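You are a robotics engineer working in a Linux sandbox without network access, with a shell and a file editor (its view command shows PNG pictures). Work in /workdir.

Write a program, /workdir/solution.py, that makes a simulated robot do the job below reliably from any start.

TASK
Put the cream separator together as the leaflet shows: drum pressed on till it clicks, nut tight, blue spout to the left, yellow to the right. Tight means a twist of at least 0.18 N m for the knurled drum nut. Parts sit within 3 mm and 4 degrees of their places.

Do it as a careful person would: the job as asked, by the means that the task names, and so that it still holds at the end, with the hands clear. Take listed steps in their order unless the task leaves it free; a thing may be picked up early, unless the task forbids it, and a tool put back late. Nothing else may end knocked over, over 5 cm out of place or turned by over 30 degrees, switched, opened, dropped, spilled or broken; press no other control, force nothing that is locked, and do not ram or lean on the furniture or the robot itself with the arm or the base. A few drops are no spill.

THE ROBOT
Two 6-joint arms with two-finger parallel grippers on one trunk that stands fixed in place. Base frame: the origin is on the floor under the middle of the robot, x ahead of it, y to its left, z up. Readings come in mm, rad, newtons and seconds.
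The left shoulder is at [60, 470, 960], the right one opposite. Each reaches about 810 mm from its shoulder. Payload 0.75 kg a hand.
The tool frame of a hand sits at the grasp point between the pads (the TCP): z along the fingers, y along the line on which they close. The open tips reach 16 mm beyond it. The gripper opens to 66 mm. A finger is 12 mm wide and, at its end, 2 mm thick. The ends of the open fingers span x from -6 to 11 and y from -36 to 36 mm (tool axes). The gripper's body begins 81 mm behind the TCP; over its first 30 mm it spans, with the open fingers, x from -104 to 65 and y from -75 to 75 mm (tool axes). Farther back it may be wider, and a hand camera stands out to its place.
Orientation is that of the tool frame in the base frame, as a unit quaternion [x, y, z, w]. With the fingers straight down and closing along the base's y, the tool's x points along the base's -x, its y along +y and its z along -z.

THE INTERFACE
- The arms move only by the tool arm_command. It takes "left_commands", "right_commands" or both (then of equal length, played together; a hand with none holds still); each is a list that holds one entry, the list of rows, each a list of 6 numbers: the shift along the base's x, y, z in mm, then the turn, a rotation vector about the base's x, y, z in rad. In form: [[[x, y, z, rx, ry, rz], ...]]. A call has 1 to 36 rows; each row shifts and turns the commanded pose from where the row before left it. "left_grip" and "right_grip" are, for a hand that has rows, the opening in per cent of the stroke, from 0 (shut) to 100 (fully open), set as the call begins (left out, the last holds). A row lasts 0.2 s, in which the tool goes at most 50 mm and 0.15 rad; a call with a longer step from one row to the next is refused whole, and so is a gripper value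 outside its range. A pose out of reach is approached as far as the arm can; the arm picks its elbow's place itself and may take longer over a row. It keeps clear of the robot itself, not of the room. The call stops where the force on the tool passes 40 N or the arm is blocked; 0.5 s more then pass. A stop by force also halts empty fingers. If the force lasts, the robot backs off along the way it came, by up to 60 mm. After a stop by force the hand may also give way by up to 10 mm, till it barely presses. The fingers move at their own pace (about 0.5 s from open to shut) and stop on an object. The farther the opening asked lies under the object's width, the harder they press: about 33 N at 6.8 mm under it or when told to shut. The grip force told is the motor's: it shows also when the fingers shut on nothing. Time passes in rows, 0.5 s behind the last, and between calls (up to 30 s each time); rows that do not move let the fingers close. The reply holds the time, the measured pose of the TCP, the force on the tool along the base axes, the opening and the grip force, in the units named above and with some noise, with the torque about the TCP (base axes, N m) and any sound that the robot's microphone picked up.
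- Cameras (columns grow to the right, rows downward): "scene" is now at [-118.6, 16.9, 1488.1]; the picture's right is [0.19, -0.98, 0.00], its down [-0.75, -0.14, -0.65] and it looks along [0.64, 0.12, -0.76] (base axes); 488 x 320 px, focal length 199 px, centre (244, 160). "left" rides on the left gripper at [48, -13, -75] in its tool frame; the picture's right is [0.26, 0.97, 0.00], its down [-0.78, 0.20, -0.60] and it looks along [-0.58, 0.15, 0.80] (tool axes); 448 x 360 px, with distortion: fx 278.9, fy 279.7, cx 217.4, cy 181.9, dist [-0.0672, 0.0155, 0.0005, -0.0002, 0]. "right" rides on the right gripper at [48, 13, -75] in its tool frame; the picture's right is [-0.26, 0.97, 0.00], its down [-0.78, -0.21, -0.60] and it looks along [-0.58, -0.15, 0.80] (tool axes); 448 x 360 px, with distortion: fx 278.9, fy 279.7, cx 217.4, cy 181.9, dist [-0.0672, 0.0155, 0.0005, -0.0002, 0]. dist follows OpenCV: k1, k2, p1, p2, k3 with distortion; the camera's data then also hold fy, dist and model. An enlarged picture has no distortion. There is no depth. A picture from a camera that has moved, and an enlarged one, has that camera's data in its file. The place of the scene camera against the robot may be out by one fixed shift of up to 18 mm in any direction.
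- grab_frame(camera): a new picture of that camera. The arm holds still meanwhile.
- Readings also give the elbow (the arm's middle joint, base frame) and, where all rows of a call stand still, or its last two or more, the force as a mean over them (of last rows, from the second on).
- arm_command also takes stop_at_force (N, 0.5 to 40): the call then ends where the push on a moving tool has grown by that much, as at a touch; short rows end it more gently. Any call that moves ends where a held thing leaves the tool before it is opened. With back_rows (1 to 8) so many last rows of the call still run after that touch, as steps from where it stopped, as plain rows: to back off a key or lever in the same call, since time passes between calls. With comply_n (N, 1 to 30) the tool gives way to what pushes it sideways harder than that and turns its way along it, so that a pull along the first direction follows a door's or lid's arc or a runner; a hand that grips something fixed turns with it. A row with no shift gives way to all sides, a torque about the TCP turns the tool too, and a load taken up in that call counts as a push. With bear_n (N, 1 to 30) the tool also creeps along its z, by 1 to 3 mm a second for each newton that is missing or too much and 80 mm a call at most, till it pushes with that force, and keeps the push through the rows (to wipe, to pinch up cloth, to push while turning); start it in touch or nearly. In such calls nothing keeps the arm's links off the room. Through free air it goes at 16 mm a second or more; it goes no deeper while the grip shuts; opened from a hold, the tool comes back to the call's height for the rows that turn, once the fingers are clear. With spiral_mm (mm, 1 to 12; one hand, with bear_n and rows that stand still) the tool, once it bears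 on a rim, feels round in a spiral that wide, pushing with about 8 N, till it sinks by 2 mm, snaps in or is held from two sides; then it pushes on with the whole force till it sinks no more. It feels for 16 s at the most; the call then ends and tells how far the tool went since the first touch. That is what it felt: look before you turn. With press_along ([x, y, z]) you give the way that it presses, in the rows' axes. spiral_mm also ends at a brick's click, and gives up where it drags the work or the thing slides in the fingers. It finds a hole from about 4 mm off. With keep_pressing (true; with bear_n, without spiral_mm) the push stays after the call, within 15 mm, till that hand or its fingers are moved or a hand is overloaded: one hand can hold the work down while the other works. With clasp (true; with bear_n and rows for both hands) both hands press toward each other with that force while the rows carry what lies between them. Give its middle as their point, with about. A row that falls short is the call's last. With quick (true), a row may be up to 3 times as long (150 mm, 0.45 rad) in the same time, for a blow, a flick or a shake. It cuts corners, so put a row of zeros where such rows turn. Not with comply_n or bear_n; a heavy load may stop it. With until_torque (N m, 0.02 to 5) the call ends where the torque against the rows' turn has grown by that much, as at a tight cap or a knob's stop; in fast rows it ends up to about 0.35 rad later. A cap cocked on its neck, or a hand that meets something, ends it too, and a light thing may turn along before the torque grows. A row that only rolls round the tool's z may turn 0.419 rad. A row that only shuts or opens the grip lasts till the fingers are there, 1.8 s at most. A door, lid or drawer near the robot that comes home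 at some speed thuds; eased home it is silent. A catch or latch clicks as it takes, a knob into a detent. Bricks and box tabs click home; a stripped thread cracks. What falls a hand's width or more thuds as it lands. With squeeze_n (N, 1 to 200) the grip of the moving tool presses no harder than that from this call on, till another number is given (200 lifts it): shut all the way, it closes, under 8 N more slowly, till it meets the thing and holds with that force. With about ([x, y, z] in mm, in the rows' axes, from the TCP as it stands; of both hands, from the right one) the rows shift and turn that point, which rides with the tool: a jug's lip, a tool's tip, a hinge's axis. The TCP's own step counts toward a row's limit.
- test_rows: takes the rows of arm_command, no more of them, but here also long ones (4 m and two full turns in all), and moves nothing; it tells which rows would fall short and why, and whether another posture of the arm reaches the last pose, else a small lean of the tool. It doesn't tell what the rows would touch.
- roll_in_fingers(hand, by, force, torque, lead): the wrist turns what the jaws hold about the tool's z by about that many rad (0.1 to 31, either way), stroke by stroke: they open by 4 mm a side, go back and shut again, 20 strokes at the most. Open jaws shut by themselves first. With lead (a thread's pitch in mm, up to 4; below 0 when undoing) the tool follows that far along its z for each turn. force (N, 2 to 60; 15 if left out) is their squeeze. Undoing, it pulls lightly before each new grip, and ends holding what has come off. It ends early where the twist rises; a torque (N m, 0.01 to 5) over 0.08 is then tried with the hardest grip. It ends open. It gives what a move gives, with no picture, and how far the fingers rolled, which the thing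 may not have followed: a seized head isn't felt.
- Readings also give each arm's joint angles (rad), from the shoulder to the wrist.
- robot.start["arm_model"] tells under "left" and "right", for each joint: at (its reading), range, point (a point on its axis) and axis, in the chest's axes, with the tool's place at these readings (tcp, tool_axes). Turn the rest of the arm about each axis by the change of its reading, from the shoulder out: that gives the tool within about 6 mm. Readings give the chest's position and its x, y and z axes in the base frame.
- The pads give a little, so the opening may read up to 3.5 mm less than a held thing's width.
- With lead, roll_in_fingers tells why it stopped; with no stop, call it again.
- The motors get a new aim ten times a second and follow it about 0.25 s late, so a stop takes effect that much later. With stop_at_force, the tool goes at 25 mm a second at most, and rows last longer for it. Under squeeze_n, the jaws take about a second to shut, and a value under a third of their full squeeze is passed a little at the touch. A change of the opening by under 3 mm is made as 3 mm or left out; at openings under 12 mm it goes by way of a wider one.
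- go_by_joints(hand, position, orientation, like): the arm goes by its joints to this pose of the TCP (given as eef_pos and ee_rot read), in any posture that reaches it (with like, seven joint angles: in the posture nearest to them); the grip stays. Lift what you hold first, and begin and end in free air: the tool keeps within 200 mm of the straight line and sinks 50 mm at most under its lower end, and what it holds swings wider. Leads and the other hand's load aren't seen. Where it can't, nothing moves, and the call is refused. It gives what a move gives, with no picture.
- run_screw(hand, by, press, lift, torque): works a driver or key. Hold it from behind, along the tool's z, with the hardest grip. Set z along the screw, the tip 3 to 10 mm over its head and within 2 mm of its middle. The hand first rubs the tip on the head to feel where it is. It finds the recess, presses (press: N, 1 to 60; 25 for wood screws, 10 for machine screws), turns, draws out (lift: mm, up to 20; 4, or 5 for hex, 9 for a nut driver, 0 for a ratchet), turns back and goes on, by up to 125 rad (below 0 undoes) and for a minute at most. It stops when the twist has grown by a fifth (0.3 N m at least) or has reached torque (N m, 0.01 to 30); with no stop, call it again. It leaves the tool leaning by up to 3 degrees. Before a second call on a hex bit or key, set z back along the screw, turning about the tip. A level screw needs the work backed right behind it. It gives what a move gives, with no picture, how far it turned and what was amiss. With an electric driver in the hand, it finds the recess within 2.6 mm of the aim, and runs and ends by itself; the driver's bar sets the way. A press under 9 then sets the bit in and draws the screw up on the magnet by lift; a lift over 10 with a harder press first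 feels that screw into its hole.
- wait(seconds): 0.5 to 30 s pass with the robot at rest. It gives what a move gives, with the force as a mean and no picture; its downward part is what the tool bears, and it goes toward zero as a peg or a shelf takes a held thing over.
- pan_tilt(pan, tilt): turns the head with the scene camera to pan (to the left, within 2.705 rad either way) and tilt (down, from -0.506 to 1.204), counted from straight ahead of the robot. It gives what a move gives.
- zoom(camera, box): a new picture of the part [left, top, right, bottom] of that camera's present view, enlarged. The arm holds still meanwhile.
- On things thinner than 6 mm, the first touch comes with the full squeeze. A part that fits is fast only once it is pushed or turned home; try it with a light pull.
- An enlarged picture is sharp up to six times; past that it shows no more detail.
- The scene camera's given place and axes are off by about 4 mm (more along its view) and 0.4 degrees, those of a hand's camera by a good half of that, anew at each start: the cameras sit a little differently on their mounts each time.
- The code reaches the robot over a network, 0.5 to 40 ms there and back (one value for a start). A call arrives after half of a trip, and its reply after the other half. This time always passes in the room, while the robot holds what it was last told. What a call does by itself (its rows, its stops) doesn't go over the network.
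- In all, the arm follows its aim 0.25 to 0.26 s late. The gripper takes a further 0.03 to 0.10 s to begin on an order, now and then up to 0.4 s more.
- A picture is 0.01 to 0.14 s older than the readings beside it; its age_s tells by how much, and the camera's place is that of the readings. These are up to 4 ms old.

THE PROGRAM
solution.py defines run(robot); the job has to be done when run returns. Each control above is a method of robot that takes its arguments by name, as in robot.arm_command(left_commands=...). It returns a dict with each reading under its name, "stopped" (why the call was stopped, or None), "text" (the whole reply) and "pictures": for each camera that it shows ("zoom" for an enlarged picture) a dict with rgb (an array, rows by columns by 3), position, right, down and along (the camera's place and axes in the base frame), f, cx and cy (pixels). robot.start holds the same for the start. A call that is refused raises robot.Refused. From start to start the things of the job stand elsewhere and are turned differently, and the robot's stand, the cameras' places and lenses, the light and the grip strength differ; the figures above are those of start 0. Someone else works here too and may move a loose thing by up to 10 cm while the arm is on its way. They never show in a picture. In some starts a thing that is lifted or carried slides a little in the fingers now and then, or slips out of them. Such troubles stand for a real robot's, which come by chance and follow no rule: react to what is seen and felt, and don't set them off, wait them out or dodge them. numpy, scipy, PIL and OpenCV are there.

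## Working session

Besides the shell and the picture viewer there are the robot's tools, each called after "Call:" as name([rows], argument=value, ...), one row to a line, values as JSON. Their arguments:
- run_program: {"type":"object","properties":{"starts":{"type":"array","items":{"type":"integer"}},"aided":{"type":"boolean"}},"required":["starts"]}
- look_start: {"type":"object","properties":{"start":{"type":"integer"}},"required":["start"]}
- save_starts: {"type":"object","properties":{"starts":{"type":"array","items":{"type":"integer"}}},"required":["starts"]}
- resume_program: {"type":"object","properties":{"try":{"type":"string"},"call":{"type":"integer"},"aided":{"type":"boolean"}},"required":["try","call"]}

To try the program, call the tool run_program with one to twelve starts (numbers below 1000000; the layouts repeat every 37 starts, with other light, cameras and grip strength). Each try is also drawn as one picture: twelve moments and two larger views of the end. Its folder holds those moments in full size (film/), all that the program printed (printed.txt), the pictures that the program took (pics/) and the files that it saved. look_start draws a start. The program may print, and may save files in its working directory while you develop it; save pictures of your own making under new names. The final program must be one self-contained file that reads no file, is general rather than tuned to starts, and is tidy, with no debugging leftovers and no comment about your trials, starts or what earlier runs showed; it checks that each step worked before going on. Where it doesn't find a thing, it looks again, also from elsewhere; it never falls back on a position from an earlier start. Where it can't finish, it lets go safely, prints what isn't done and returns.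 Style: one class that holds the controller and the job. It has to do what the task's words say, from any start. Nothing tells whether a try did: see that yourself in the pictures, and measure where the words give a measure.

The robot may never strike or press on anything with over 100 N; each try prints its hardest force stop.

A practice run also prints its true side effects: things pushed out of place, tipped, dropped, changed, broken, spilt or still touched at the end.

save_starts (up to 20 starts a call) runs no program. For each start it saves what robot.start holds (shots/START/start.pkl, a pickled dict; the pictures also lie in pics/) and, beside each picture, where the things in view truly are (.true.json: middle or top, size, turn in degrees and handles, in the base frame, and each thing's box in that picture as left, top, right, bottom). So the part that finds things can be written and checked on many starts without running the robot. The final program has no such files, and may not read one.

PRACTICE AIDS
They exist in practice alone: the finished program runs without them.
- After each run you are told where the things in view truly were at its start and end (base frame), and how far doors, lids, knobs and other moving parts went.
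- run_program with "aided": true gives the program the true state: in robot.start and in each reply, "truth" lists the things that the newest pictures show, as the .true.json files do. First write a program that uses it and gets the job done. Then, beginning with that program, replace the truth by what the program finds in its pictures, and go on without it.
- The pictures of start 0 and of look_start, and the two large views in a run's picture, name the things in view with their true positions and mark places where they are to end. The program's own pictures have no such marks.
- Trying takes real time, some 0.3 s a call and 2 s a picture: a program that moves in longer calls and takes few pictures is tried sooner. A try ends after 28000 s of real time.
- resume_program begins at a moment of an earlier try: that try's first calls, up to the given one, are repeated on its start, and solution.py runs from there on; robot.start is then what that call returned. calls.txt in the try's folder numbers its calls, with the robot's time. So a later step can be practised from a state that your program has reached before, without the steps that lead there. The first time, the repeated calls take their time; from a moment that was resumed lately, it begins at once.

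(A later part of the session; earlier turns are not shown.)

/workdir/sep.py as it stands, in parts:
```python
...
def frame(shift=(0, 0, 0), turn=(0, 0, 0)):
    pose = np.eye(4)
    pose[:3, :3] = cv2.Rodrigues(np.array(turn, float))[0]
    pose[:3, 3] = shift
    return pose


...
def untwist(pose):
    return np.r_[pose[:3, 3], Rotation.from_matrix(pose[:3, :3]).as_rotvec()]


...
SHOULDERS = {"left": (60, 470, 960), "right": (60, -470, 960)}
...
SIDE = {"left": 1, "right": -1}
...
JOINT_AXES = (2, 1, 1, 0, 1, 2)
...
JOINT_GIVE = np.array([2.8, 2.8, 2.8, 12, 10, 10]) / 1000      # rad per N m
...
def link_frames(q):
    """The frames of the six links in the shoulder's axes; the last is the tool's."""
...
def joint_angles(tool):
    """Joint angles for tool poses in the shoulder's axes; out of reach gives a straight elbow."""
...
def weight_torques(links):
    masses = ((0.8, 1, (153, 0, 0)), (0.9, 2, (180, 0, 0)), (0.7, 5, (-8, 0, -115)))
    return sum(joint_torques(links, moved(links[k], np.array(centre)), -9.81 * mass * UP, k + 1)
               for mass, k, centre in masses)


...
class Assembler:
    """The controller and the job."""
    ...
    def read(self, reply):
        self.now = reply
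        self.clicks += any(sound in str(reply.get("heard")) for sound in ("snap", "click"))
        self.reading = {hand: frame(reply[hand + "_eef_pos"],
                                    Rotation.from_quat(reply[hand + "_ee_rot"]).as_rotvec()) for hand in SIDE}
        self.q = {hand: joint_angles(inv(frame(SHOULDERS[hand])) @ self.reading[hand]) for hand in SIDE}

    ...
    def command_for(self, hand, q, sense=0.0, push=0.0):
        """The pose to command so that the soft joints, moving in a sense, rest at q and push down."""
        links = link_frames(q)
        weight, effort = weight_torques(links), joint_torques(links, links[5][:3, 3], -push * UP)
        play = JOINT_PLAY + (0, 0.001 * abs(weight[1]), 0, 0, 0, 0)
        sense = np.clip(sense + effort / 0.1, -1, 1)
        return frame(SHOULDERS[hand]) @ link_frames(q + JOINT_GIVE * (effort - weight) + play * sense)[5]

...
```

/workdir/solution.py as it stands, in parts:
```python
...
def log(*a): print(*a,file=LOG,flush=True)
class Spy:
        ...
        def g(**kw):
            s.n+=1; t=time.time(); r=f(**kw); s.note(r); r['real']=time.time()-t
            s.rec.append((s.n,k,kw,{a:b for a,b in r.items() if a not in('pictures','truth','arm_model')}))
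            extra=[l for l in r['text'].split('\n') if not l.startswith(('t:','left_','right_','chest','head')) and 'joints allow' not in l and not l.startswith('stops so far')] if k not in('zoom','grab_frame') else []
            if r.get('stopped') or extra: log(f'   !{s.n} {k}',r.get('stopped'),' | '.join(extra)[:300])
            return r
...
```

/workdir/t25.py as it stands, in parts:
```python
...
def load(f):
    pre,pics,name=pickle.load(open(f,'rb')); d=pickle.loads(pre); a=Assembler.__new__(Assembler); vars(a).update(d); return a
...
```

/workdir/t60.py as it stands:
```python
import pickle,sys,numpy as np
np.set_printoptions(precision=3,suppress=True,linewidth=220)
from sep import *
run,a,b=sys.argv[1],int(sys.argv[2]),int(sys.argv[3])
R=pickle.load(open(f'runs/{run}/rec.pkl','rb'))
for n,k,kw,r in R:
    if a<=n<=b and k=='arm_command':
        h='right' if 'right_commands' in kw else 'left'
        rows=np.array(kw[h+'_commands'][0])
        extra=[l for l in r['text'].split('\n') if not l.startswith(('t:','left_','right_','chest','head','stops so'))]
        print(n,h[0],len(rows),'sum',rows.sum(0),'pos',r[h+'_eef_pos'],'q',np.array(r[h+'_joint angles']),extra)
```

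```bash
cd /workdir && cat t39.py | head -30; ls runs/047_start149/ov | sed -n '1,400p' | grep pkl | awk '$1>"0700" && $1<"0800"' | tr '\n' ' '; cat > t61.py <<'E'
import pickle,sys,glob,numpy as np
np.set_printoptions(precision=3,suppress=True,linewidth=220)
from sep import *
run,a,b=sys.argv[1],sys.argv[2],sys.argv[3]
h=sys.argv[4]
for f in sorted(glob.glob(f'runs/{run}/ov/*.pkl')):
    t=f.split('/')[-1][:4]
    if a<=t<=b:
        d=pickle.loads(pickle.load(open(f,'rb'))[0])
        qc=joint_angles(inv(frame(SHOULDERS[h]))@d['aim'][h]); q=d['q'][h]
        L=link_frames(q); g=-JOINT_GIVE*weight_torques(L)
        print(t,'q',q,'cmd-q-give',qc-q-g,'trim',d['trim'][h],'give',g[1:3])
E
python t61.py 047_start149 0700 0800 right
```

```text
from t25 import *
def loadov(f):
    pre,pics,name=pickle.load(open(f,'rb')); d=pickle.loads(pre); a=Assembler.__new__(Assembler); vars(a).update(d)
    P=[]
    for p in pics:
        g=p['given']; sh=dict(position=g[:3,3],right=g[:3,0],down=g[:3,1],along=g[:3,2],rgb=p['rgb'],f=p['focal'][0],fy=p['focal'][1],cx=p['centre'][0]+.5,cy=p['centre'][1]+.5,dist=list(p['bend'])); P.append(picture(p['camera'],sh))
    return a,P,name
if __name__=='__main__':
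  for f,n in(('runs/044_start88/ov/0915.pkl',None),('runs/044_start88/ov/0644.pkl','blue spout'),('runs/044_start88/ov/0676.pkl','blue spout')):
    a,P,name=loadov(f); name=n or name; t=time.time()
    q=a.look(name,[],RESTING,NUDGED,NUDGED,more=P,with_tube=True); print(name,q,np.degrees(yaw(a.pose(name))),a.misfit(name,a.rest(name)),time.time()-t)
0700.pkl 0707.pkl 0720.pkl 0731.pkl 0742.pkl 0753.pkl 0764.pkl 0764b.pkl 0775.pkl 0786.pkl 0797.pkl 0700 q [ 0.171  0.228  2.344 -0.068  0.418  0.406] cmd-q-give [ 0.004  0.012 -0.01   0.012  0.011 -0.011] trim [ 0.     0.009 -0.022  0.006  0.014 -0.004] give [-0.013 -0.006]
0707 q [ 0.17   0.183  2.338 -0.049  0.471  0.383] cmd-q-give [ 0.002 -0.008 -0.019 -0.001  0.006 -0.004] trim [ 0.001  0.006 -0.017  0.006  0.01  -0.007] give [-0.013 -0.006]
0720 q [0.647 0.722 0.762 0.02  1.521 0.13 ] cmd-q-give [-0.004  0.025 -0.045  0.003  0.017 -0.003] trim [-0.002  0.02  -0.03   0.004  0.021 -0.003] give [-0.024 -0.011]
0731 q [0.646 0.776 0.689 0.024 1.59  0.094] cmd-q-give [-0.005  0.016 -0.075  0.003  0.038 -0.002] trim [-0.002  0.029 -0.03   0.002  0.03  -0.001] give [-0.024 -0.01 ]
0742 q [0.644 0.783 0.663 0.026 1.608 0.092] cmd-q-give [ 0.     0.042 -0.064  0.004  0.033 -0.005] trim [-0.002  0.028 -0.03   0.003  0.03  -0.003] give [-0.024 -0.01 ]
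0753 q [0.644 0.785 0.653 0.028 1.613 0.088] cmd-q-give [-0.001  0.016 -0.061  0.005  0.029  0.003] trim [-0.002  0.027 -0.03   0.003  0.028 -0.   ] give [-0.024 -0.01 ]
0764 q [0.644 0.771 0.8   0.032 1.477 0.093] cmd-q-give [-0.005  0.036 -0.051  0.     0.025 -0.004] trim [-0.003  0.025 -0.03   0.002  0.027 -0.   ] give [-0.024 -0.011]
0764 q [0.644 0.771 0.8   0.032 1.477 0.093] cmd-q-give [-0.005  0.036 -0.051  0.     0.025 -0.004] trim [-0.003  0.025 -0.03   0.002  0.027 -0.   ] give [-0.024 -0.011]
0775 q [0.642 0.784 0.778 0.031 1.499 0.088] cmd-q-give [-0.001  0.035 -0.063  0.003  0.037 -0.002] trim [-0.002  0.022 -0.03   0.002  0.03  -0.002] give [-0.024 -0.011]
0786 q [0.642 0.792 0.762 0.035 1.513 0.087] cmd-q-give [-0.002  0.016 -0.053  0.004  0.031 -0.   ] trim [-0.002  0.022 -0.03   0.003  0.03  -0.001] give [-0.025 -0.01 ]
0797 q [0.641 0.791 0.751 0.034 1.524 0.087] cmd-q-give [ 0.     0.014 -0.05   0.003  0.026 -0.004] trim [-0.002  0.023 -0.03   0.003  0.028 -0.003] give [-0.025 -0.01 ]
```

```bash
cd /workdir && cat src/i_plan.py; grep -n -A6 -B3 "out of reach" runs/031_start5/log.txt | cut -c1-220 | head -40
```

```text
    # ------------------------------------------------------------ planning

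    def seat(self, name):
        """A part's place: on the axis of the part which takes it or, if it has play, halfway to the motor's."""
        guide = GUIDES[name] if GUIDES.get(name) in self.seated else "motor"
        middle = (self.pose(guide if name in TIGHT_FITS else "motor") + self.pose(guide))[:2, 3] / 2
        return frame((*middle, self.pose("motor")[2, 3] + SEATS[name]), (0, 0, HEADINGS.get(name, 0) + self.facing))

    def rest(self, name):
        """Where a part comes to rest when it is set on: the nut stays at the top of its thread."""
        return raised(self.seat(name), THREAD * (name == "nut"))

    def goals(self, name):
        """The poses in which a part may be set on the separator, with what speaks against each."""
        seat = self.rest(name)
        if name == "stopper":
            return [(seat @ turn, 0 if i % 18 == 0 else 20) for i, turn in enumerate(TURNS)]
        return [(raised(seat, FLOAT_DROP * (name == "float")), 0)]

    def stages(self, name, terrain):
        """Poses on free parts of the board where a part can be put down to be taken anew."""
        attitudes = TURNS[:1] if name in ROUND else TURNS[::3]
        if name == "stopper":
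            attitudes = [*TURNS[:18:2], *(attitudes @ LYING[0])]
        elif lean(self.pose(name)) > 0.8:
            attitudes = [*attitudes, *(TURNS[::3] @ frame(turn=untwist(self.pose(name))[3:]))]
        board, found = self.pose("board")[:3, 3], []
        for x, y in itertools.product(np.arange(-140, 70, 25), np.arange(-330, 331, 30)):
            for attitude in attitudes:
                shift = board + (x, y, -moved(attitude, DENSE[name])[:, 2].min())
                points = moved(attitude, SPARSE[name][:400]) + shift
                foot = points[points[:, 2] < board[2] + 3]
                if ((abs(foot - board)[:, :2] < BOARD_HALF + (15 if name in WIDE else -8)).all()
                        and terrain.wide[map_cells(points)].max() < board[2] + 13):
                    found.append(frame(shift) @ attitude)
        found.sort(key=lambda pose: pose[0, 3] + 0.4 * abs(pose[1, 3]))
        toppled = name == "stopper" and lean(self.pose(name)) > 0.8
        return [(found[i], 8.0 if toppled and lean(found[i]) < 0.8 else 4.0)
                for i in self.random.permutation(min(len(found), 800))[:150]]

    @staticmethod
    def hover_height(name, pose, terrain):
        """How far a part has to rise from a pose to be free of what is under it or reaches through it."""
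        points = moved(pose, np.vstack([SPARSE[name], SHAPES[name][0].centre]))
        return max(terrain.narrow[map_cells(points)].max() - points[:, 2].min(), 5) + 9

    def way_in(self, hand, tool, kind, terrain, part):
        """The pose from which the open hand can come straight to a grip on a part's points, if there is one."""
        points = self.hand_points(hand, kind.opening)
        there = moved(tool, points)
        if (there[:, 2] < terrain.narrow[map_cells(there)]).any() or touches(hand, tool, kind.opening, part):
            return None
        for upward in (0, 0.6, 3):
            away = unit(upward * UP - tool[:3, 2])
            path = self.line(hand, tool, frame(45 * away) @ tool)
            if (path is not None and within_range(path[-1])
                    and all(self.clearance(hand, q, points, terrain.narrow) > 0 for q in path)
                    and not any(touches(hand, frame(way * away) @ tool, kind.opening, part) for way in range(9, 46, 9))):
                return frame(45 * away) @ tool
        return None

    def terminal(self, name, pose, cost, terrain, picking=False):
        """A pose of a part at one end of a move, with what speaks against each hand, kind of grip and turn there."""
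        kinds = grips_of(name, self.covered(name))
        tools = pose @ np.array([kind.ready if picking else kind.tools for kind in kinds])
        rises = (0, 0 if self.covered(name) else self.hover_height(name, pose, terrain))
        costs = np.array([sum(strain(self.solve(hand, raised(tools, rise))) for rise in rises) for hand in SIDE])
        costs += np.array([[np.inf if kind.slewed and pose[2, 2] < 0.9 else kind.cost] for kind in kinds])
        return Record(pose=pose, kinds=kinds, tools=tools, terrain=terrain, tried=set(),
                      costs=np.where(tools[..., 2, 2] > -0.05, np.inf, costs / 2 + cost))

    def cheapest_way(self, name, layers):
        """The cheapest clear way of a part by one end out of each layer, if there is one.

        Gives its cost and, for picking up and putting down in turn, the end and the grip: hand, kind and turn.
        """
        def pooled(costs):
            return costs.min(-1, keepdims=True) if name in ROUND else costs

        def step(end, grip):
            return end, ((*grip[:2], end.costs[grip[:2]].argmin()) if name in ROUND else grip)

        def clear(end, grip):
            if grip not in end.tried:
                end.tried.add(grip)
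                if self.way_in(list(SIDE)[grip[0]], end.tools[grip[1:]], end.kinds[grip[1]], end.terrain,
                               moved(end.pose, DENSE[name])) is None:
                    end.costs[grip] = np.inf
            return end.costs[grip] < np.inf

        for _ in range(4000):
            onward = [pooled(np.array([end.costs for end in layers[-1]]))]
            for ends in layers[-2:0:-1]:
                costs = pooled(np.array([end.costs for end in ends]))
                onward.insert(0, costs + (costs + onward[0].min(0)).min((1, 2, 3), keepdims=True))
            end, steps = layers[0][0], []
            cost = (pooled(end.costs) + onward[0].min(0)).min()
            if cost == np.inf:
                break
            for ends, costs in zip(layers[1:], onward):
                grip = np.unravel_index((pooled(end.costs) + costs.min(0)).argmin(), costs.shape[1:])
                steps.append(step(end, grip))
                end = ends[costs[(slice(None), *grip)].argmin()]
                steps.append(step(end, grip))
            if all(clear(*step) for step in steps):
                return cost, steps
        return np.inf, []

    def plan(self, name, limit, before=(), after=(), whim=0.0):
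        """A part's next move: straight to the separator if that costs under a limit, else the cheapest way.

        Points that are to be kept clear of may be given for the time before it is taken, and after.
        A whim adds chance to the costs, so that a move which failed isn't tried in the same way again.
        """
        later = self.terrain(without=name, extra=after)
        start = self.terminal(name, self.pose(name), 0, self.terrain(without=name, extra=before), True)
        start.costs += whim * self.random.random(start.costs.shape[:2] + (1,))
        goals = [self.terminal(name, *goal, later) for goal in self.goals(name)]
        cost, steps = self.cheapest_way(name, [[start], goals]) if limit else (np.inf, [])
        stages = [self.terminal(name, *stage, later) for stage in self.stages(name, later)] if cost > limit else []
        for count in (1, 2):
            if stages and (count == 1 or not steps):
                cost, steps = min((cost, steps), self.cheapest_way(name, [[start], *[stages] * count, goals]),
                                  key=lambda way: way[0])
        if not steps:
            return None
        (_, (hand, kind, turn)), (end, (_, _, end_turn)) = steps[:2]
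        hold, final = start.kinds[kind].tools[turn], len(steps) == 2
        return Record(name=name, hand=list(SIDE)[hand], kind=start.kinds[kind], start=start.pose, hold=hold,
                      tool=start.kinds[kind].ready[turn], final=final, cost=cost, watched=final or name == "stopper",
                      goal=end.tools[kind, end_turn] @ inv(hold))
57-WP 0.05 True q [ 0.3   1.    0.    0.7  -0.12  0.07  0.12] miss [-0.3  0.8 -1.3]
58-  32 drive l 1 miss [1.6 2.3 1.5|0.2 -0.0 0.0] F [1 0 1] w65.9 {'learn': False}
59-WP -0.05 True q [ 0.3   1.01  0.    0.68 -0.03 -0.04  0.02] miss [1.6 2.3 1.5]
60:   !33 arm_command None left hand out of reach, approached as far as the arm can: row 3 (row 3: the arm is stretched; short by 10.0 mm and 0.052 rad)
61-  33 drive l 1 FAILED miss [-0.6 1.7 -30.6|2.7 8.7 0.2] F [ 7 -2 -1] w65.9 {'learn': False}
62-WP -0.15 False q [ 0.3   1.01  0.    0.69  0.01  0.02 -0.01] miss [ -0.6   1.7 -30.6]
63-  34 drive l 1 miss [-0.0 2.7 6.6|-0.0 -0.3 0.5] F [10 -4 -2] w65.9 {'learn': False}
64-WP 0.1 True q [ 0.3   0.99  0.    0.7  -0.06  0.1   0.06] miss [-0.   2.7  6.6]
65-  35 drive l 1 miss [1.1 2.4 7.5|-0.4 -0.9 0.7] F [ 3 -1  0] w65.9 {'learn': False}
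66-WP 0.3 True q [ 0.3   0.99  0.    0.71 -0.03  0.29  0.03] miss [1.1 2.4 7.5]
```

```bash
cd /workdir && cat src/j_look.py
```

```text
    # ------------------------------------------------------------ looking

    def snap(self, camera, box=None):
        if box is None:
            return self.robot.grab_frame(camera=camera)["pictures"][camera]
        return self.robot.zoom(camera=camera, box=[int(edge) for edge in box])["pictures"]["zoom"]

    def lens(self, camera):
        """A camera's plain picture from before, moved to where the camera is now."""
        pic, mount = self.plain[camera]
        return Record(**{**vars(pic), "given": self.reading.get(camera, np.eye(4)) @ mount})

    def focus(self, camera, points):
        """A picture that is enlarged as far as the given points allow."""
        lens = self.lens(camera)
        pixels = project(lens, moved(inv(self.camera(lens)), points))
        low, high = pixels.min(0), pixels.max(0)
        share = max(((high - low + 24) / lens.size).max(), 1 / 6 if camera == "scene" else 1 / 3)
        if share > 0.8:
            return picture(camera, self.snap(camera))
        half = np.round(lens.size * share / 2)
        middle = np.clip(np.round((low + high) / 2), half, lens.size - half)
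        return picture(camera, self.snap(camera, [*(middle - half), *(middle + half)]))

    def overview(self):
        """The whole work place from the head, put together from six enlarged pictures."""
        width, height = self.lens("scene").size // 4
        tiles = [[self.snap("scene", (left, top, left + width, top + height))
                  for left in width // 2 + width * np.arange(3)] for top in (height - 10, 2 * height - 10)]
        return picture("scene", {**tiles[0][0], "rgb": np.vstack([np.hstack([tile["rgb"] for tile in row])
                                                                  for row in tiles])})

    def loosen(self, key, spread):
        self.cov[self.slot[key], self.slot[key]] += np.diag(np.square(spread))

    def loosen_turn(self, name, point, spread):
        """Allows for a part having turned about the upright through one of its points."""
        pose = twist(self.error(name)) @ self.anchor[name][1]
        way = spread * np.r_[np.cross(moved(pose, point), pose[:3, 2]), pose[:3, 2]]
        self.cov[self.slot[name], self.slot[name]] += np.outer(way, way)

    def age(self):
        """Lets go of what was known about an arm's error in a posture that it has left."""
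        for hand in SIDE:
            change, slot = norm(self.q[hand] - self.looked_from[hand]), self.slot[hand, "slack"]
            kept = np.exp(-change / 0.4)
            self.state[slot] *= kept
            self.cov[slot] *= kept
            self.cov[:, slot] *= kept
            self.loosen((hand, "slack"), np.array(ARM_ERRORS["slack"]) * np.sqrt(1.02 - kept ** 2))
            self.loosen((hand, "joints"), np.full(6, 0.001 * np.sqrt(change)))
            self.looked_from[hand] = self.q[hand]

    def match(self, pics, name):
        """Fits all known things to the pictures; gives how well each body of one of them matches, if in view."""
        self.age()
        views, qualities = self.fit(pics, [key for key in self.anchor if key != "leaflet"]), []
        for body in SHAPES[name]:
            shares = [view.quality for view in views if view.body is body for _ in view.points]
            if len(shares) > 15:
                qualities.append(np.mean(shares))
        return qualities or [0.0]

    def look(self, name, cameras, *spreads, around=None, more=(), whole=False):
        """Measures a part, allowing for wider and wider spreads until it matches well; gives how well, or 0."""
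        points = moved(self.pose(name), SPARSE[name])
        points = points if around is None else np.vstack([points, around])
        pics = [self.focus(camera, points) for camera in cameras] + list(more)
        self.age()
        state, cov, best = self.state, self.cov, None
        for spread in spreads:
            spin = 0.1 if best and name not in ROUND else 0.0
            if best and name in SPOUTS and best.qualities[-1] < MATCHED < best.qualities[0]:
                self.anchor[name] = best.anchor[0], best.anchor[1] @ self.spout_turn(pics, name, self.pose(name))
                spread, spin = spreads[0] if best.qualities[0] > WELL_MATCHED else spread, 0.02
            self.state, self.cov = state, cov.copy()
            self.loosen(name, spread)
            self.loosen_turn(name, np.zeros(3), spin)
            qualities = self.match(pics, name)
            merit = np.mean(qualities + qualities[:1])
            if best is None or merit > max(best.merit + 0.05, MATCHED):
                best = Record(qualities=qualities, merit=merit, state=self.state, cov=self.cov,
                              anchor=self.anchor[name])
            self.state, self.cov, self.anchor[name] = best.state, best.cov, best.anchor
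            if min(best.qualities) > (WELL_MATCHED if spread is spreads[0] else MATCHED) and best.merit > WELL_MATCHED:
                break
        quality = min(best.qualities) if whole else best.qualities[0]
        return quality if quality > MATCHED else 0.0

    def stack_pictures(self, cameras):
        """Pictures of the whole separator, whose parts may have been pushed sideways on each other."""
        riders = [name for name in STACK if name in self.seated]
        self.loosen("motor", CREPT)
        for lowest, name in enumerate(riders):
            shear = SHEAR * (4 if GUIDES.get(name) in self.held else 1)
            self.loosen_turn(name, np.zeros(3), 0.0 if name in ROUND else shear / 60)
            for axis in (0, 1):
                rows = [self.slot[rider].start + axis for rider in riders[lowest:]]
                self.cov[np.ix_(rows, rows)] += shear ** 2
        points = np.vstack([moved(self.pose(name), SPARSE[name]) for name in ("motor", *riders)])
        return [self.focus(camera, points) for camera in cameras]

    def viewpoints(self, hand, target, distances, elevations):
        """Clear postures in which a hand's camera looks at a point, with their bearings and elevations."""
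        heading = bearing(hand, frame(target))
        place, axis = map(np.array, CAMERA_MOUNT[hand])
        terrain, points, found = self.terrain(hand), self.hand_points(hand, STROKE)[::5], []
        for swing, elevation, distance in itertools.product(np.radians(np.arange(-60, 61, 15)), elevations, distances):
            tool = tool_pointing(heading + swing, PI / 2 - elevation - np.arctan2(-axis[0], axis[2]))
            tool[:3, 3] = target - moved(tool, place + distance * unit(axis))
            q = self.solve(hand, tool)
            if strain(q) < 3 and self.clearance(hand, q, points, terrain.wide) > 15:
                found.append(Record(q=q, eye=moved(tool, place), distance=distance, swing=swing, elevation=elevation))
        return found

    def watch(self, hand, name):
        """Brings a hand to where its camera sees a part from the side, across the head's view."""
        points = moved(self.pose(name), SPARSE[name][:150])
        target, head = points.mean(0), self.camera(self.lens("scene"))[:3, 3]
        obstacles = [entry for entry in self.obstacles(self.lens(hand)) if entry[0] is not FINGER]
        foot = points[points[:, 2] < points[:, 2].min() + 20]

        def merit(view):
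            seen = unhidden(foot + 3 * unit(view.eye - foot), view.eye, obstacles).mean()
            across = norm(np.cross(unit(view.eye - target), unit(head - target)))
            return 4 * min(seen, 0.4) + 2 * across - view.distance / 300 - 0.3 * strain(view.q)

        views = self.viewpoints(hand, target, (260, 320, 400), np.radians((15, 25, 35, 45)))
        return any(self.travel(hand, view.q, STROKE) for view in sorted(views, key=merit, reverse=True)[:3])

    # ------------------------------------------------------------ taking stock

    def find_motor(self, pic):
        """Finds the motor, by which all other places are then reckoned."""
        prior = self.state.copy(), self.cov.copy()
        if not self.find("motor", [pic], self.candidates([pic], "motor", [TURNS[:1]], *MOTOR_ZONE)):
            return False
        motor, (self.state, self.cov) = frame((*self.pose("motor")[:2, 3], TABLE + BOARD_THICKNESS)), prior
        self.assume("motor", motor, np.zeros(6))
        self.assume("board", motor @ frame((-50, 0, 0)), (2, 2, 0, 0, 0, 0))
        self.assume("holder", motor @ frame((40, 145, 0)), (2, 2, 0, 0, 0, 0))
        self.match([pic], "motor")
        return True

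    def find_loose(self, name, pics):
        """Searches the whole work place for a part in the ways that it can stand or lie."""
        ways, zone, more = [TURNS[:1]], PARTS_ZONE, []
        if name == "leaflet":
            ways, zone = [about(2, np.radians(np.arange(-24, 25, 3))) @ about(1, 0.53)], LEAFLET_ZONE
        elif name == "stopper":
            ways = [TURNS[:18:2]] + [TURNS[::2] @ lying for lying in LYING]
        elif name in self.handled:
            ways += [TURNS[::2] @ about(0, tilt) for tilt in (*PROPPED, *TIPPED.get(name, []))]
            more = self.askew(name)
        return self.find(name, pics, self.candidates(pics, name, ways, *(self.pose("board")[:2, 3] + zone)) + more)

    def search_seat(self, name):
        """Looks from three sides whether a part has come to lie across its seat."""
        self.assume(name, self.rest(name), UNSTEADY)
        for hand in SIDE:
            self.watch(hand, name)
        self.forget(name)
        pics = [self.focus(camera, moved(self.rest(name), 2 * SPARSE[name])) for camera in (*SIDE, "scene")]
        self.match(pics, "motor")
        return self.find(name, pics, self.askew(name))

    def search_for(self, name, overview):
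        """Looks for a part with the hands' cameras, from one place after another."""
        if name in self.handled and name != "stopper" and self.search_seat(name):
            return True
        self.park_both()
        middle = self.pose("board")[:3, 3]
        for spot, hand in itertools.product(((170, 0, 0), (0, 250, 0), (0, -250, 0), (-100, 0, 0)), SIDE):
            views = self.viewpoints(hand, middle + spot, (380, 460), np.radians((35, 45, 55)))
            view = min(views, key=lambda view: strain(view.q) - 2 * view.elevation, default=None)
            if view and self.travel(hand, view.q, STROKE):
                pic = picture(hand, self.snap(hand))
                self.match([pic], "motor")
                found = self.find_loose(name, [pic, overview])
                self.park(hand)
                if found:
                    return True
        return False

    def astray(self, overview):
        """The loose things whose places are unknown, or which the picture doesn't show there."""
        self.age()
        views = self.fit([overview], [name for name in self.anchor if name != "leaflet"])
        return [name for name in ("motor", *BY_SIZE) if name not in self.seated and (
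            name not in self.anchor or any(view.quality < 0.3 and len(view.points) > 20 for view in views
                                           if view.body is SHAPES[name][0]))]

    def take_stock(self):
        """Looks over the work place and finds anew whatever has been moved."""
        if not self.astray(self.overview()):
            return
        self.park_both()
        overview = self.overview()
        lost = self.astray(overview)
        if "motor" in lost:
            lost.remove("motor")
            self.loosen("motor", (50, 50, 0, 0, 0, 0))
            self.match([overview], "motor")
        for name in lost:
            self.forget(name)
        for name in [name for name in lost if not self.find_loose(name, [overview])]:
            self.search_for(name, overview)

    def calibrate(self, hand):
        """Learns an arm's errors from pictures of the things taken in different postures."""
        views = self.viewpoints(hand, self.pose("motor")[:3, 3] + 80 * UP, (340, 400), np.radians((30, 40, 50)))
        for swing, elevation in ((0, 0.87), (0.6, 0.52), (-0.6, 0.52)):
            view = min(views, default=None,
                       key=lambda view: norm((view.swing - swing, view.elevation - elevation)) + view.distance / 1e3)
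            if view and self.travel(hand, view.q + (0, 0, 0, 0, 0, 0.7 * swing), STROKE):
                self.match([picture(hand, self.snap(hand))], "motor")
        self.park(hand)

    def survey(self):
        """Finds the motor and the things around it, and learns the arms' errors."""
        for hand in SIDE:
            self.drive(hand, [PARKED[hand]])
        for pan, tilt in ((0.0, 0.87), (0.12, 0.8), (-0.12, 0.8)):
            self.read(self.robot.pan_tilt(pan=pan, tilt=tilt))
            pic = picture("scene", self.snap("scene"))
            self.plain["scene"] = pic, pic.given
            overview = self.overview()
            if self.find_motor(overview):
                break
        else:
            raise Stuck("the motor was not found")
        for name in ("leaflet", *BY_SIZE):
            self.find_loose(name, [overview])
        for hand in SIDE:
            self.calibrate(hand)

    def motor_heading(self):
        """How far the motor is turned from facing the robot, by the side edges of its dark label."""
        angles, heights = np.meshgrid(np.radians(np.arange(-55, 55.1, 0.25)), np.arange(36, 67, 2.0))
        radii = np.interp(heights, *SHAPES["motor"][0].profile[2:6, ::-1].T)
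        points = moved(self.pose("motor"), np.stack([-radii * np.cos(angles), -radii * np.sin(angles), heights], -1))
        pic = self.focus("scene", points[[0, -1]].reshape(-1, 3))
        pixels = project(pic, moved(inv(self.camera(pic)), points)).astype(np.float32)
        slope = np.gradient(np.median(cv2.remap(pic.tones[..., 0], pixels, None, cv2.INTER_LINEAR), 0))
        first, last = angles[0, slope.argmin()], angles[0, slope.argmax()]
        return (first + last) / 2 if abs(last - first - LABEL_WIDTH) < 0.06 else 0.0
```

```bash
cd /workdir && python t60.py 047_start181 633 637 | cut -c1-330; python t60.py 047_start181 720 725 | cut -c1-330; cat > t62.py <<'E'
import pickle,sys,numpy as np
np.set_printoptions(precision=3,suppress=True,linewidth=220)
from sep import *
R=pickle.load(open(f'runs/047_start181/rec.pkl','rb'))
a=Assembler.__new__(Assembler); a.clicks=0
for n,k,kw,r in R:
    if n in (635,636,637,672,673,722,723):
        a.read(r); c=a.command_for('right',a.q['right']); T=a.reading['right']
        print(n,r['t'],'sag',(c-T)[:3,3],np.degrees(untwist(c@inv(T))[3:]),'moment',r['right_moment'])
        if n==636: print(r['text'])
E
python t62.py
```

```text
633 r 4 sum [ -4.523   1.829 -15.253  -0.005   0.025  -0.169] pos [563.6, -76.4, 943.8] q [ 0.576  0.602  0.     1.272  0.534  0.579 -0.805] ["right joints allow a turn about the tool's z of: [3.84, -2.269]"]
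634 r 4 sum [-0.541  1.046  0.76   0.009 -0.001 -0.173] pos [564.6, -73.5, 945.1] q [ 0.625  0.583  0.     1.307  0.297  0.473 -0.445] ["right joints allow a turn about the tool's z of: [3.491, -2.618]"]
635 r 4 sum [-0.618  1.227  0.687  0.009  0.    -0.172] pos [565.2, -70.3, 948.2] q [ 0.675  0.574  0.     1.323 -0.052  0.417  0.021] ["right joints allow a turn about the tool's z of: [2.967, -3.142]"]
636 r 3 sum [0. 0. 0. 0. 0. 0.] pos [565.0, -66.0, 953.8] q [ 0.681  0.571  0.     1.318 -0.056  0.408  0.023] ["right hand out of reach, approached as far as the arm can: row 1 (row 1: the arm can't take that pose from this posture; short by 0.0 mm and 0.07 rad)", "right joints allow a turn about the tool's z of: [2.967, -2.967
637 r 8 sum [  1.213 -13.852 -18.368  -0.063   0.043   0.49 ] pos [556.0, -87.8, 916.8] q [ 0.529  0.639  0.     1.292  0.703  0.667 -1.11 ] ["right joints allow a turn about the tool's z of: [4.189, -1.92]"]
720 r 4 sum [ -5.702   2.717 -15.07   -0.005   0.023  -0.163] pos [566.3, -76.4, 941.5] q [ 0.574  0.611  0.     1.267  0.538  0.571 -0.803] ["right joints allow a turn about the tool's z of: [3.84, -2.269]"]
721 r 4 sum [-1.009  1.474  1.294  0.012 -0.003 -0.169] pos [567.2, -73.9, 942.8] q [ 0.623  0.588  0.     1.312  0.302  0.45  -0.447] ["right joints allow a turn about the tool's z of: [3.491, -2.618]"]
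722 r 4 sum [-1.277  2.091  1.047  0.012 -0.    -0.167] pos [567.9, -71.4, 943.9] q [ 0.672  0.579  0.     1.335 -0.054  0.386  0.03 ] ["right joints allow a turn about the tool's z of: [2.967, -3.142]"]
723 r 3 sum [ 0.  0.  0.  0. -0.  0.] pos [568.0, -71.7, 943.9] q [ 0.672  0.579  0.     1.335 -0.066  0.386  0.038] ["right hand out of reach, approached as far as the arm can: row 1 (row 1: the arm can't take that pose from this posture; short by 0.0 mm and 0.052 rad)", "right joints allow a turn about the tool's z of: [2.967,
724 r 4 sum [-2.048 -7.325 -5.459 -0.033  0.034  0.161] pos [553.3, -81.2, 923.8] q [ 0.63   0.567  0.     1.403  0.309  0.405 -0.445] ["right joints allow a turn about the tool's z of: [3.491, -2.618]"]
725 r 5 sum [-12.366  -1.95   29.705   0.006  -0.008  -0.008] pos [542.2, -85.2, 938.8] q [ 0.637  0.513  0.     1.44   0.271  0.428 -0.401] ["right joints allow a turn about the tool's z of: [3.491, -2.618]"]
635 833.9 sag [ 2.405  1.973 20.124] [ 1.372 -1.713  0.015] moment [-0.07, -0.1, 0.29]
636 836.0 sag [ 2.251  1.879 20.256] [ 1.386 -1.71   0.017] moment [0.07, -0.07, -0.01]
t: 836.0
left_eef_pos: [557.4, -37.2, 886.7]
left_ee_rot: [0.556, 0.664, -0.304, 0.397]
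left_contact_force: [-1.0, 0.6, 20.8]
left_mean force: [-0.81, 0.69, 20.47]
left_moment: [0.07, -0.1, -0.03]
left_gripper_width: 65.5
left_grasp_force: 0.0
left_joint angles: [0.635, 0.995, 0.0, 0.871, 1.098, 0.693, -1.44]
left_elbow: [289.1, 302.0, 1074.0]
right_eef_pos: [565.0, -66.0, 953.8]
right_ee_rot: [-0.312, 0.857, 0.122, 0.392]
right_contact_force: [-1.0, 0.7, -0.4]
right_mean force: [0.48, 0.28, 0.14]
right_moment: [0.07, -0.07, -0.01]
right_gripper_width: 45.8
right_grasp_force: 0.1
right_joint angles: [0.681, 0.571, 0.0, 1.318, -0.056, 0.408, 0.023]
right_elbow: [224.9, -335.8, 1180.0]
right hand out of reach, approached as far as the arm can: row 1 (row 1: the arm can't take that pose from this posture; short by 0.0 mm and 0.07 rad)
right joints allow a turn about the tool's z of: [2.967, -2.967]
chest position: [-0.2, 0.0, 960.2]
chest axes: [[1.0, 0.0, 0.0004], [0.0, 1.0, 0.0], [-0.0004, 0.0, 1.0]]
head pan, tilt: [-0.002, 0.867]
637 838.1 sag [ 3.217  1.936 18.929] [ 1.13  -1.678 -0.133] moment [-0.06, -0.01, -0.08]
672 881.8 sag [ 2.429  1.981 20.136] [ 1.368 -1.717  0.014] moment [-0.09, -0.06, 0.28]
673 884.0 sag [ 2.257  1.86  20.3  ] [ 1.372 -1.723  0.019] moment [0.03, -0.08, 0.07]
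722 945.0 sag [ 2.501  2.039 20.171] [ 1.366 -1.72   0.016] moment [0.21, -0.16, 0.44]
723 946.7 sag [ 2.495  2.046 20.163] [ 1.367 -1.718  0.019] moment [0.04, -0.05, 0.0]
```

```bash
cd /workdir && cat > t63.py <<'E'
import pickle,sys,glob,re,numpy as np
np.set_printoptions(precision=1,suppress=True,linewidth=220)
from sep import *
a=Assembler.__new__(Assembler); a.clicks=0
def jac(q):
    L=link_frames(q); ax=np.array([l[:3,k] for l,k in zip(L,JOINT_AXES)]); arm=L[5][:3,3]-np.array([l[:3,3] for l in L])
    return np.c_[np.cross(ax,arm),ax*200].T
for run in sorted(glob.glob('runs/047_start*')):
    R=pickle.load(open(run+'/rec.pkl','rb')); log=open(run+'/log.txt').read()
    free={int(m[1]) for m in re.finditer(r'^  (\d+) drive . (\d+) miss .* w[\d.]+ $',log,re.M) if int(m[2])>=1}
    aim={}; seg={h:[[]] for h in SIDE}; prev=None
    for n,k,kw,r in R:
        if 'left_eef_pos' not in r: continue
        if k=='arm_command':
            h='right' if 'right_commands' in kw else 'left'
            a.read(r)
            if h not in aim: aim[h]=a.command_for(h,a.q[h]); continue
            for row in kw[h+'_commands'][0]:
                T=frame((0,0,0),row[3:])@aim[h]; T[:3,3]=aim[h][:3,3]+row[:3]; aim[h]=T
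            if r['stopped'] or 'out of reach' in r['text']:
                for g in SIDE: aim[g]=a.command_for(g,a.q[g]); seg[g].append([])
            elif n in free and np.abs(np.array(kw[h+'_commands'][0])[:,:3].sum(0)).max()>30:
                c=a.command_for(h,a.q[h]); e=np.r_[(aim[h]-c)[:3,3],200*untwist(aim[h]@inv(c))[3:]]
                seg[h][-1].append((e,jac(a.q[h])))
    for h in SIDE:
        for s in seg[h]:
            if len(s)<25: continue
            E=np.array([e for e,_ in s]); J=np.array([j for _,j in s])
            x=np.linalg.lstsq(J.reshape(-1,6),E.ravel(),rcond=None)[0]
            rj=E-J@x; rc=E-E.mean(0)
            print(run[-3:],h[0],len(s),'cart',E.mean(0),'rms raw/joint/cart',*[np.sqrt((v[:,:3]**2).sum(1).mean()).round(1) for v in (E,rj,rc)],'| rot',*[np.sqrt((v[:,3:]**2).sum(1).mean()).round(1) for v in (E,rj,rc)])
E
OMP_NUM_THREADS=1 python t63.py
```

```text
149 l 41 cart [ 0.2 -0.8 -1.2 -0.   0.5 -0. ] rms raw/joint/cart 6.1 5.8 5.9 | rot 2.7 2.7 2.7
149 r 59 cart [ 1.7 -1.1  0.6  0.2 -0.4 -0.1] rms raw/joint/cart 7.8 7.5 7.5 | rot 3.0 3.0 2.9
153 l 39 cart [ 3.4 -0.5 -1.5  0.3  0.6 -0.6] rms raw/joint/cart 7.1 5.9 6.0 | rot 2.7 2.6 2.5
153 r 53 cart [ 0.9 -0.4  3.2  0.2  0.4  0.9] rms raw/joint/cart 8.5 7.8 7.8 | rot 2.9 2.8 2.7
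155 r 30 cart [-2.  -0.3  2.6  0.5 -0.2 -0.1] rms raw/joint/cart 8.5 7.9 7.8 | rot 2.9 2.9 2.8
157 l 37 cart [ 2.   0.6  0.5 -0.3  0.2 -0.1] rms raw/joint/cart 6.4 6.0 6.0 | rot 2.6 2.7 2.6
157 r 44 cart [-0.5  1.5 -0.1  0.5  0.7 -0.9] rms raw/joint/cart 7.5 7.4 7.4 | rot 3.3 2.9 3.0
162 l 41 cart [ 1.3  1.1  0.2 -0.1  0.2  0.1] rms raw/joint/cart 7.8 7.6 7.6 | rot 2.9 2.9 2.9
162 r 54 cart [ 0.2  0.5  1.2  0.3 -0.5 -0.5] rms raw/joint/cart 6.7 6.6 6.6 | rot 3.0 3.0 2.9
164 l 63 cart [ 0.4  1.5  0.5 -0.3 -0.2  1. ] rms raw/joint/cart 7.5 7.3 7.3 | rot 3.1 2.9 2.8
164 r 62 cart [ 2.   0.  -0.5  0.4  0.4 -0.8] rms raw/joint/cart 6.4 6.0 6.1 | rot 2.8 2.6 2.6
165 l 52 cart [ 3.9 -0.5  2.3  0.   0.4 -0.5] rms raw/joint/cart 9.5 8.5 8.3 | rot 3.0 3.2 3.0
165 r 36 cart [ 0.2  0.4 -1.3  0.   1.4 -0. ] rms raw/joint/cart 4.8 4.5 4.6 | rot 2.6 2.0 2.2
168 l 26 cart [-2.1 -0.1  0.8  0.6  0.4 -1.2] rms raw/joint/cart 6.8 6.5 6.4 | rot 3.2 2.6 2.8
168 r 29 cart [ 1.6  1.5  0.4  0.3  0.2 -0.3] rms raw/joint/cart 8.0 7.7 7.7 | rot 2.2 2.3 2.2
168 r 34 cart [-1.7 -0.   1.1  0.6  0.5 -0.9] rms raw/joint/cart 7.1 7.0 6.8 | rot 2.7 2.4 2.5
173 l 35 cart [-1.8 -0.1 -2.1  0.1  0.5 -0.1] rms raw/joint/cart 6.1 5.2 5.4 | rot 2.5 2.6 2.4
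173 r 33 cart [0.7 1.9 1.7 0.4 0.3 0.4] rms raw/joint/cart 7.9 7.5 7.4 | rot 3.0 2.9 2.9
173 r 56 cart [ 1.4  0.1  0.1 -0.1 -0.2  0. ] rms raw/joint/cart 8.2 8.1 8.1 | rot 3.1 3.2 3.1
178 l 45 cart [ 2.2 -1.9 -0.9 -0.3  0.5 -0.1] rms raw/joint/cart 6.8 6.3 6.1 | rot 2.8 2.8 2.8
178 r 68 cart [ 2.7  1.   0.   0.7  0.4 -0.5] rms raw/joint/cart 8.0 7.7 7.5 | rot 3.1 3.0 3.0
181 r 29 cart [ 4.6  2.6  0.7  0.5  0.2 -0.3] rms raw/joint/cart 8.2 6.1 6.2 | rot 2.2 2.0 2.1
183 l 37 cart [ 0.7 -1.4 -1.8 -0.3  0.8 -0.5] rms raw/joint/cart 6.1 5.7 5.6 | rot 2.8 2.6 2.6
183 r 57 cart [-0.9  0.4  0.5 -0.   0.6  0.3] rms raw/joint/cart 7.9 7.9 7.8 | rot 3.0 2.9 2.9
```

```bash
cd /workdir && cat > t64.py <<'E'
import glob,re,numpy as np
np.set_printoptions(precision=1,suppress=True,linewidth=220)
D=[]
for run in sorted(glob.glob('runs/04[3-7]_start*')):
    try: log=open(run+'/log.txt').read()
    except: continue
    for m in re.finditer(r'^  (\d+) drive (.) (\d+) miss \[(.*)\|(.*)\] F \[(.*)\] w[\d.]+ $',log,re.M):
        p,r,F=(np.array(m[i].split(),float) for i in (4,5,6)); s=np.linalg.norm(p)
        D.append((s,np.linalg.norm(r),F@p/(s+1e-9),run,m[0]))
S=np.array([d[:3] for d in D]); print(len(S))
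for k,n in enumerate(('size','rot','force along')): print(n,np.percentile(S[:,k],[50,90,99,99.9,100]))
big=[d for d in D if d[0]>14 and '181' not in d[3]]
print(len(big))
for d in big[:40]: print(d[3][5:],d[4].strip(),'%.0f'%d[2])
print('force>12',(S[:,2]>12).mean())
for d in [d for d in D if d[2]>12][:40:2]: print(d[3][5:],d[4].strip(),'%.0f'%d[2])
E
python t64.py
```

```text
18550
size [ 1.8  3.9  8.8 26.8 32.6]
rot [0.3 0.7 1.3 2.2 3.2]
force along [ 1.6  6.6 10.7 21.9 36.3]
19
044_start96 647 drive r 17 miss [-1.0 -3.4 19.4|-0.1 -1.3 -1.2] F [2 3 1] w1.5 0
045_start82 734 drive r 17 miss [-5.4 3.5 12.9|1.7 0.1 1.6] F [4 5 1] w48.2 1
046_start112 79 drive l 5 miss [-1.7 6.6 -14.2|0.8 0.6 0.0] F [ 6 -4 -8] w25.7 5
046_start127 1057 drive r 3 miss [5.3 1.4 13.2|1.3 -0.8 -0.7] F [-5 -7 29] w2.0 24
046_start127 1075 drive r 6 miss [-1.9 -3.5 -13.7|-1.3 0.8 -0.1] F [ 3  3 -3] w24.1 2
046_start127 1153 drive r 5 miss [1.5 4.5 19.4|0.7 -2.0 -0.2] F [-4 -7 32] w3.1 29
046_start127 1154 drive r 3 miss [1.5 4.5 19.4|0.7 -2.1 -0.2] F [-3 -4 34] w3.1 32
046_start127 1155 drive r 3 miss [1.9 4.7 19.3|0.7 -2.1 -0.0] F [-5 -4 39] w3.1 36
046_start127 1156 drive r 3 miss [2.2 4.8 19.2|0.9 -2.1 -0.1] F [-4 -4 38] w3.1 35
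046_start127 1160 drive r 3 miss [4.3 6.2 18.9|1.2 -2.0 0.2] F [-6 -7 19] w2.7 14
046_start127 1161 drive r 3 miss [4.5 6.4 18.8|1.2 -2.1 0.1] F [-3 -3 21] w2.7 18
046_start127 1162 drive r 3 miss [4.7 6.6 18.7|1.3 -2.0 0.4] F [-1 -1 22] w2.7 20
046_start127 1163 drive r 3 miss [4.8 6.8 18.8|1.3 -2.0 0.4] F [-1  0 24] w2.7 22
046_start127 1164 drive r 3 miss [4.9 6.7 18.7|1.5 -1.7 0.5] F [-2 -1 27] w2.7 24
046_start127 1165 drive r 3 miss [5.0 6.7 18.4|1.8 -1.6 0.8] F [-1  0 28] w2.7 25
046_start128 730 drive l 23 miss [-3.4 0.5 15.2|-0.9 -0.6 -0.4] F [ 4 -3  1] w1.6 0
046_start131 51 drive r 23 miss [1.0 -2.1 14.8|0.7 -0.7 -0.2] F [4 3 1] w13.0 1
046_start131 1176 drive r 6 miss [-2.0 -1.7 16.5|0.9 -1.0 -0.2] F [3 4 4] w30.2 3
046_start136 680 drive r 17 miss [-4.5 -2.8 16.0|0.4 -1.0 -0.1] F [3 2 2] w48.8 1
force>12 0.004420485175202157
043_start70 943 drive l 19 miss [-1.5 1.5 -0.9|0.5 0.3 0.1] F [-9  9 -2] w41.0 12
043_start94 759 drive r 33 miss [-1.6 -1.8 -0.2|-0.2 -0.5 0.1] F [-9 -8 -3] w2.3 12
044_start108 312 drive r 1 miss [0.7 0.5 -0.2|0.2 -0.3 -0.1] F [12  6  0] w45.8 13
044_start90 937 drive l 2 miss [1.6 -1.9 0.9|0.2 0.0 0.5] F [  9 -10   4] w42.9 14
044_start90 939 drive l 1 miss [1.7 -1.5 1.1|-0.3 -0.1 0.5] F [  8 -10   3] w42.9 13
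044_start98 223 drive r 1 miss [-0.3 -0.8 0.0|-0.1 0.0 0.0] F [ -9 -10  -2] w27.4 13
044_start99 79 drive r 1 miss [-1.6 -1.0 -3.0|-0.4 0.6 -0.0] F [ -6  -3 -12] w13.0 14
044_start99 299 drive r 1 miss [-2.0 -0.8 0.1|-0.0 0.0 0.0] F [-11  -5  -1] w45.8 12
045_start81 436 drive r 19 miss [-0.3 -0.2 0.0|0.0 0.0 -0.2] F [-12  -4  -2] w45.9 12
046_start107 1112 drive l 1 miss [1.7 -0.5 -0.3|-0.1 0.0 -0.0] F [12 -8 -2] w65.9 14
046_start112 59 drive l 1 miss [2.7 0.0 3.8|-0.5 -0.1 0.3] F [ 6  1 14] w8.6 15
046_start112 61 drive l 1 miss [2.1 -0.5 3.2|-0.2 -0.4 0.3] F [ 6  0 15] w8.6 16
046_start112 143 drive r 1 miss [-0.8 -0.7 -2.0|-0.3 0.4 0.0] F [ -4  -3 -14] w13.2 15
046_start127 982 drive r 2 miss [4.0 1.5 8.2|0.6 -0.9 0.1] F [-3 -4 16] w2.4 12
046_start127 987 drive r 2 miss [3.6 3.2 7.9|0.8 -1.1 0.3] F [ 1 -3 17] w2.7 14
046_start127 989 drive r 2 miss [3.8 3.4 7.7|0.7 -0.9 0.0] F [ 2  0 21] w2.7 18
046_start127 991 drive r 2 miss [3.8 3.5 7.7|0.7 -0.9 0.0] F [ 3  2 22] w2.7 20
046_start127 995 drive r 2 miss [2.6 2.2 8.3|0.8 -0.7 -0.3] F [ 2  0 22] w3.7 21
046_start127 997 drive r 2 miss [2.7 2.2 8.2|0.7 -0.9 -0.1] F [ 2  2 26] w4.1 25
046_start127 999 drive r 2 miss [2.7 2.3 8.1|0.5 -0.6 0.1] F [ 1 -2 28] w4.1 25
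```

```bash
cd /workdir && for x in "044_start96 647" "046_start131 51" "046_start136 680" "046_start112 79"; do set -- $x; echo == $x; grep -B7 -A4 "^  $2 drive" runs/$1/log.txt | cut -c1-140; done
```

```text
== 044_start96 647
  640 drive r 1 miss [2.0 0.7 -0.3|0.2 -0.4 -0.5] F [ 3  1 -4] w24.4 
  641 drive r 1 miss [2.1 1.6 0.9|0.5 -0.3 -0.7] F [ 3  2 -3] w24.4 
  642 drive r 1 miss [-0.1 1.6 1.2|0.5 0.2 -0.1] F [-2 -1  1] w24.4 
  643 drive r 1 miss [-0.2 0.7 -0.1|0.2 0.0 0.1] F [0 0 0] w24.4 
  644 grip r 0 -> 1.5 f33.5
  645 drive r 2 miss [-0.7 -0.2 -0.6|0.0 0.4 -0.3] F [ 0  0 -4] w1.5 
 0646 match yellow spout q0.81 R:yel81/122 (-184.2 -281.0 12.1 tilt 0.8 -0.0 yaw 14.9) err[ 0.5 -0.9 -0. ] tt1
  647 drive r 17 miss [-1.0 -3.4 19.4|-0.1 -1.3 -1.2] F [2 3 1] w1.5 
  648 grip l 66 -> 65.9 f0.1
  649 drive l 3 miss [0.4 1.1 1.0|0.1 -0.2 -0.1] F [-7  2 -2] w65.9 
  650 drive r 3 miss [2.5 -3.7 3.1|-0.6 -0.7 -1.4] F [-4 -6 -2] w1.5 
  651 drive r 1 miss [1.7 -3.8 0.7|-0.8 -0.2 -1.1] F [-8 -8 -3] w1.5 
== 046_start131 51
  43 drive r 2 miss [1.2 -1.2 0.6|-0.0 -0.2 -0.1] F [-6 -6  2] w34.1 
 0044 match drum q0.66 R:dru66/238 (-159.3 61.0 0.4 tilt 0.2 0.1) err[-1.2 -0.   0.9] tt0
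  45 drive r 1 miss [0.2 0.8 0.2|-0.0 -0.3 0.1] F [-4 -4  1] w34.1 
  46 drive r 1 miss [0.7 -0.2 0.5|-0.0 0.1 -0.0] F [ 3  2 -2] w34.1 
  48 grip r 0 -> 13.0 f32.4
  49 drive r 2 miss [-1.5 -1.4 -8.4|-0.7 0.7 0.1] F [ 1  1 -5] w13.0 
 0050 match drum q0.72 R:dru72/144 (-160.1 59.0 6.4 tilt 0.6 0.5) err[-0.8  0.3 -0.1] tt1
  51 drive r 23 miss [1.0 -2.1 14.8|0.7 -0.7 -0.2] F [4 3 1] w13.0 
  52 drive l 3 miss [-0.8 0.9 2.1|0.1 -0.3 0.3] F [-6  3  0] w66.0 
  53 drive r 3 miss [-1.1 0.4 -2.5|-0.0 0.2 -0.2] F [0 0 0] w13.0 
  54 drive r 1 miss [-1.1 0.8 -2.9|-0.1 0.3 0.1] F [-11  -8  -3] w13.0 
  55 drive r 1 miss [-0.9 0.2 -1.4|-0.1 0.4 0.1] F [ 2  2 -2] w13.0 
== 046_start136 680
  672 drive r 1 miss [3.2 1.3 -1.5|0.4 -0.4 0.2] F [ 4  1 -2] w65.1 
  673 drive r 1 miss [2.3 -0.2 -1.1|-0.0 -0.1 0.1] F [ 4  0 -3] w65.1 
  674 drive r 1 miss [1.2 -0.3 -0.4|0.0 -0.3 0.1] F [ 4  0 -3] w65.1 
  675 drive r 1 miss [-0.4 -0.4 -0.1|0.0 0.2 -0.1] F [ 3  0 -3] w65.1 
  677 grip r 0 -> 48.8 f32.6
  678 drive r 2 miss [-0.6 -0.6 -0.4|-0.2 0.3 0.0] F [-1 -1 -5] w48.8 
 0679 match yellow spout q0.67 R:yel67/264 (-153.7 -260.2 14.9 tilt -0.1 0.2 yaw -19.8) err[-1.9 -0.1  1. ] tt0
  680 drive r 17 miss [-4.5 -2.8 16.0|0.4 -1.0 -0.1] F [3 2 2] w48.8 
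  681 drive l 3 miss [-1.3 -1.1 2.2|0.1 0.0 0.1] F [-7  5 -3] w66.0 
  682 drive r 3 miss [-4.4 -2.1 3.5|0.1 0.3 -0.0] F [-8 -5 -3] w48.8 
  683 drive r 1 miss [-3.5 -1.8 3.1|0.2 0.2 -0.1] F [-6 -3 -2] w48.8 
  684 drive r 1 miss [-3.0 -2.7 2.2|-0.3 0.1 -0.0] F [-9 -7 -4] w48.8 
== 046_start112 79
 0073 match stopper q0.55/0.71 S:sto64/54,sto61/42 L:sto28/76 R:flo27,sto69/109,sto77/78 (-166.1 270.7 18.4 tilt 0.8 0.2 yaw -0.8) err[-0.4 
 73 LOWER False
  74 drive l 44 miss [1.0 4.5 0.3|-0.1 -0.4 0.1] F [-6  9  3] w8.6 
  75 drive l 4 miss [-1.2 -0.8 4.6|-0.7 0.2 0.1] F [-6  9 14] w8.6 {'push': 3, 'learn': False}
  76 drive l 1 miss [0.9 -0.9 1.1|-0.5 -0.2 -0.2] F [0 2 4] w8.6 {'learn': False}
 76 PUT_BACK None
  78 grip l 26 -> 25.7 f0.0
  79 drive l 5 miss [-1.7 6.6 -14.2|0.8 0.6 0.0] F [ 6 -4 -8] w25.7 
 0082 match stopper q0.14/0.56 S:sto84/27 L:sto14/82,sto19/21 R: (26.5 125.6 11.2 tilt -52.7 -35.1 yaw 40.6) err[-1.9 -1.4  5.1] tt80
 0082b match stopper q0.34/0.55 S:sto82/28 L:sto34/82,sto19/21 R: (28.7 124.8 11.2 tilt -53.6 -34.6 yaw 43.7) err[-0.2 -1.8  4.2] tt80
TRANSFER stopper False 
TRUE stopper [-13.   97.  -36.1] yaw 40.0 tilt 80 foot [-15.  46.] motor [515.0, -125.0, 820.0] -90.0
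```

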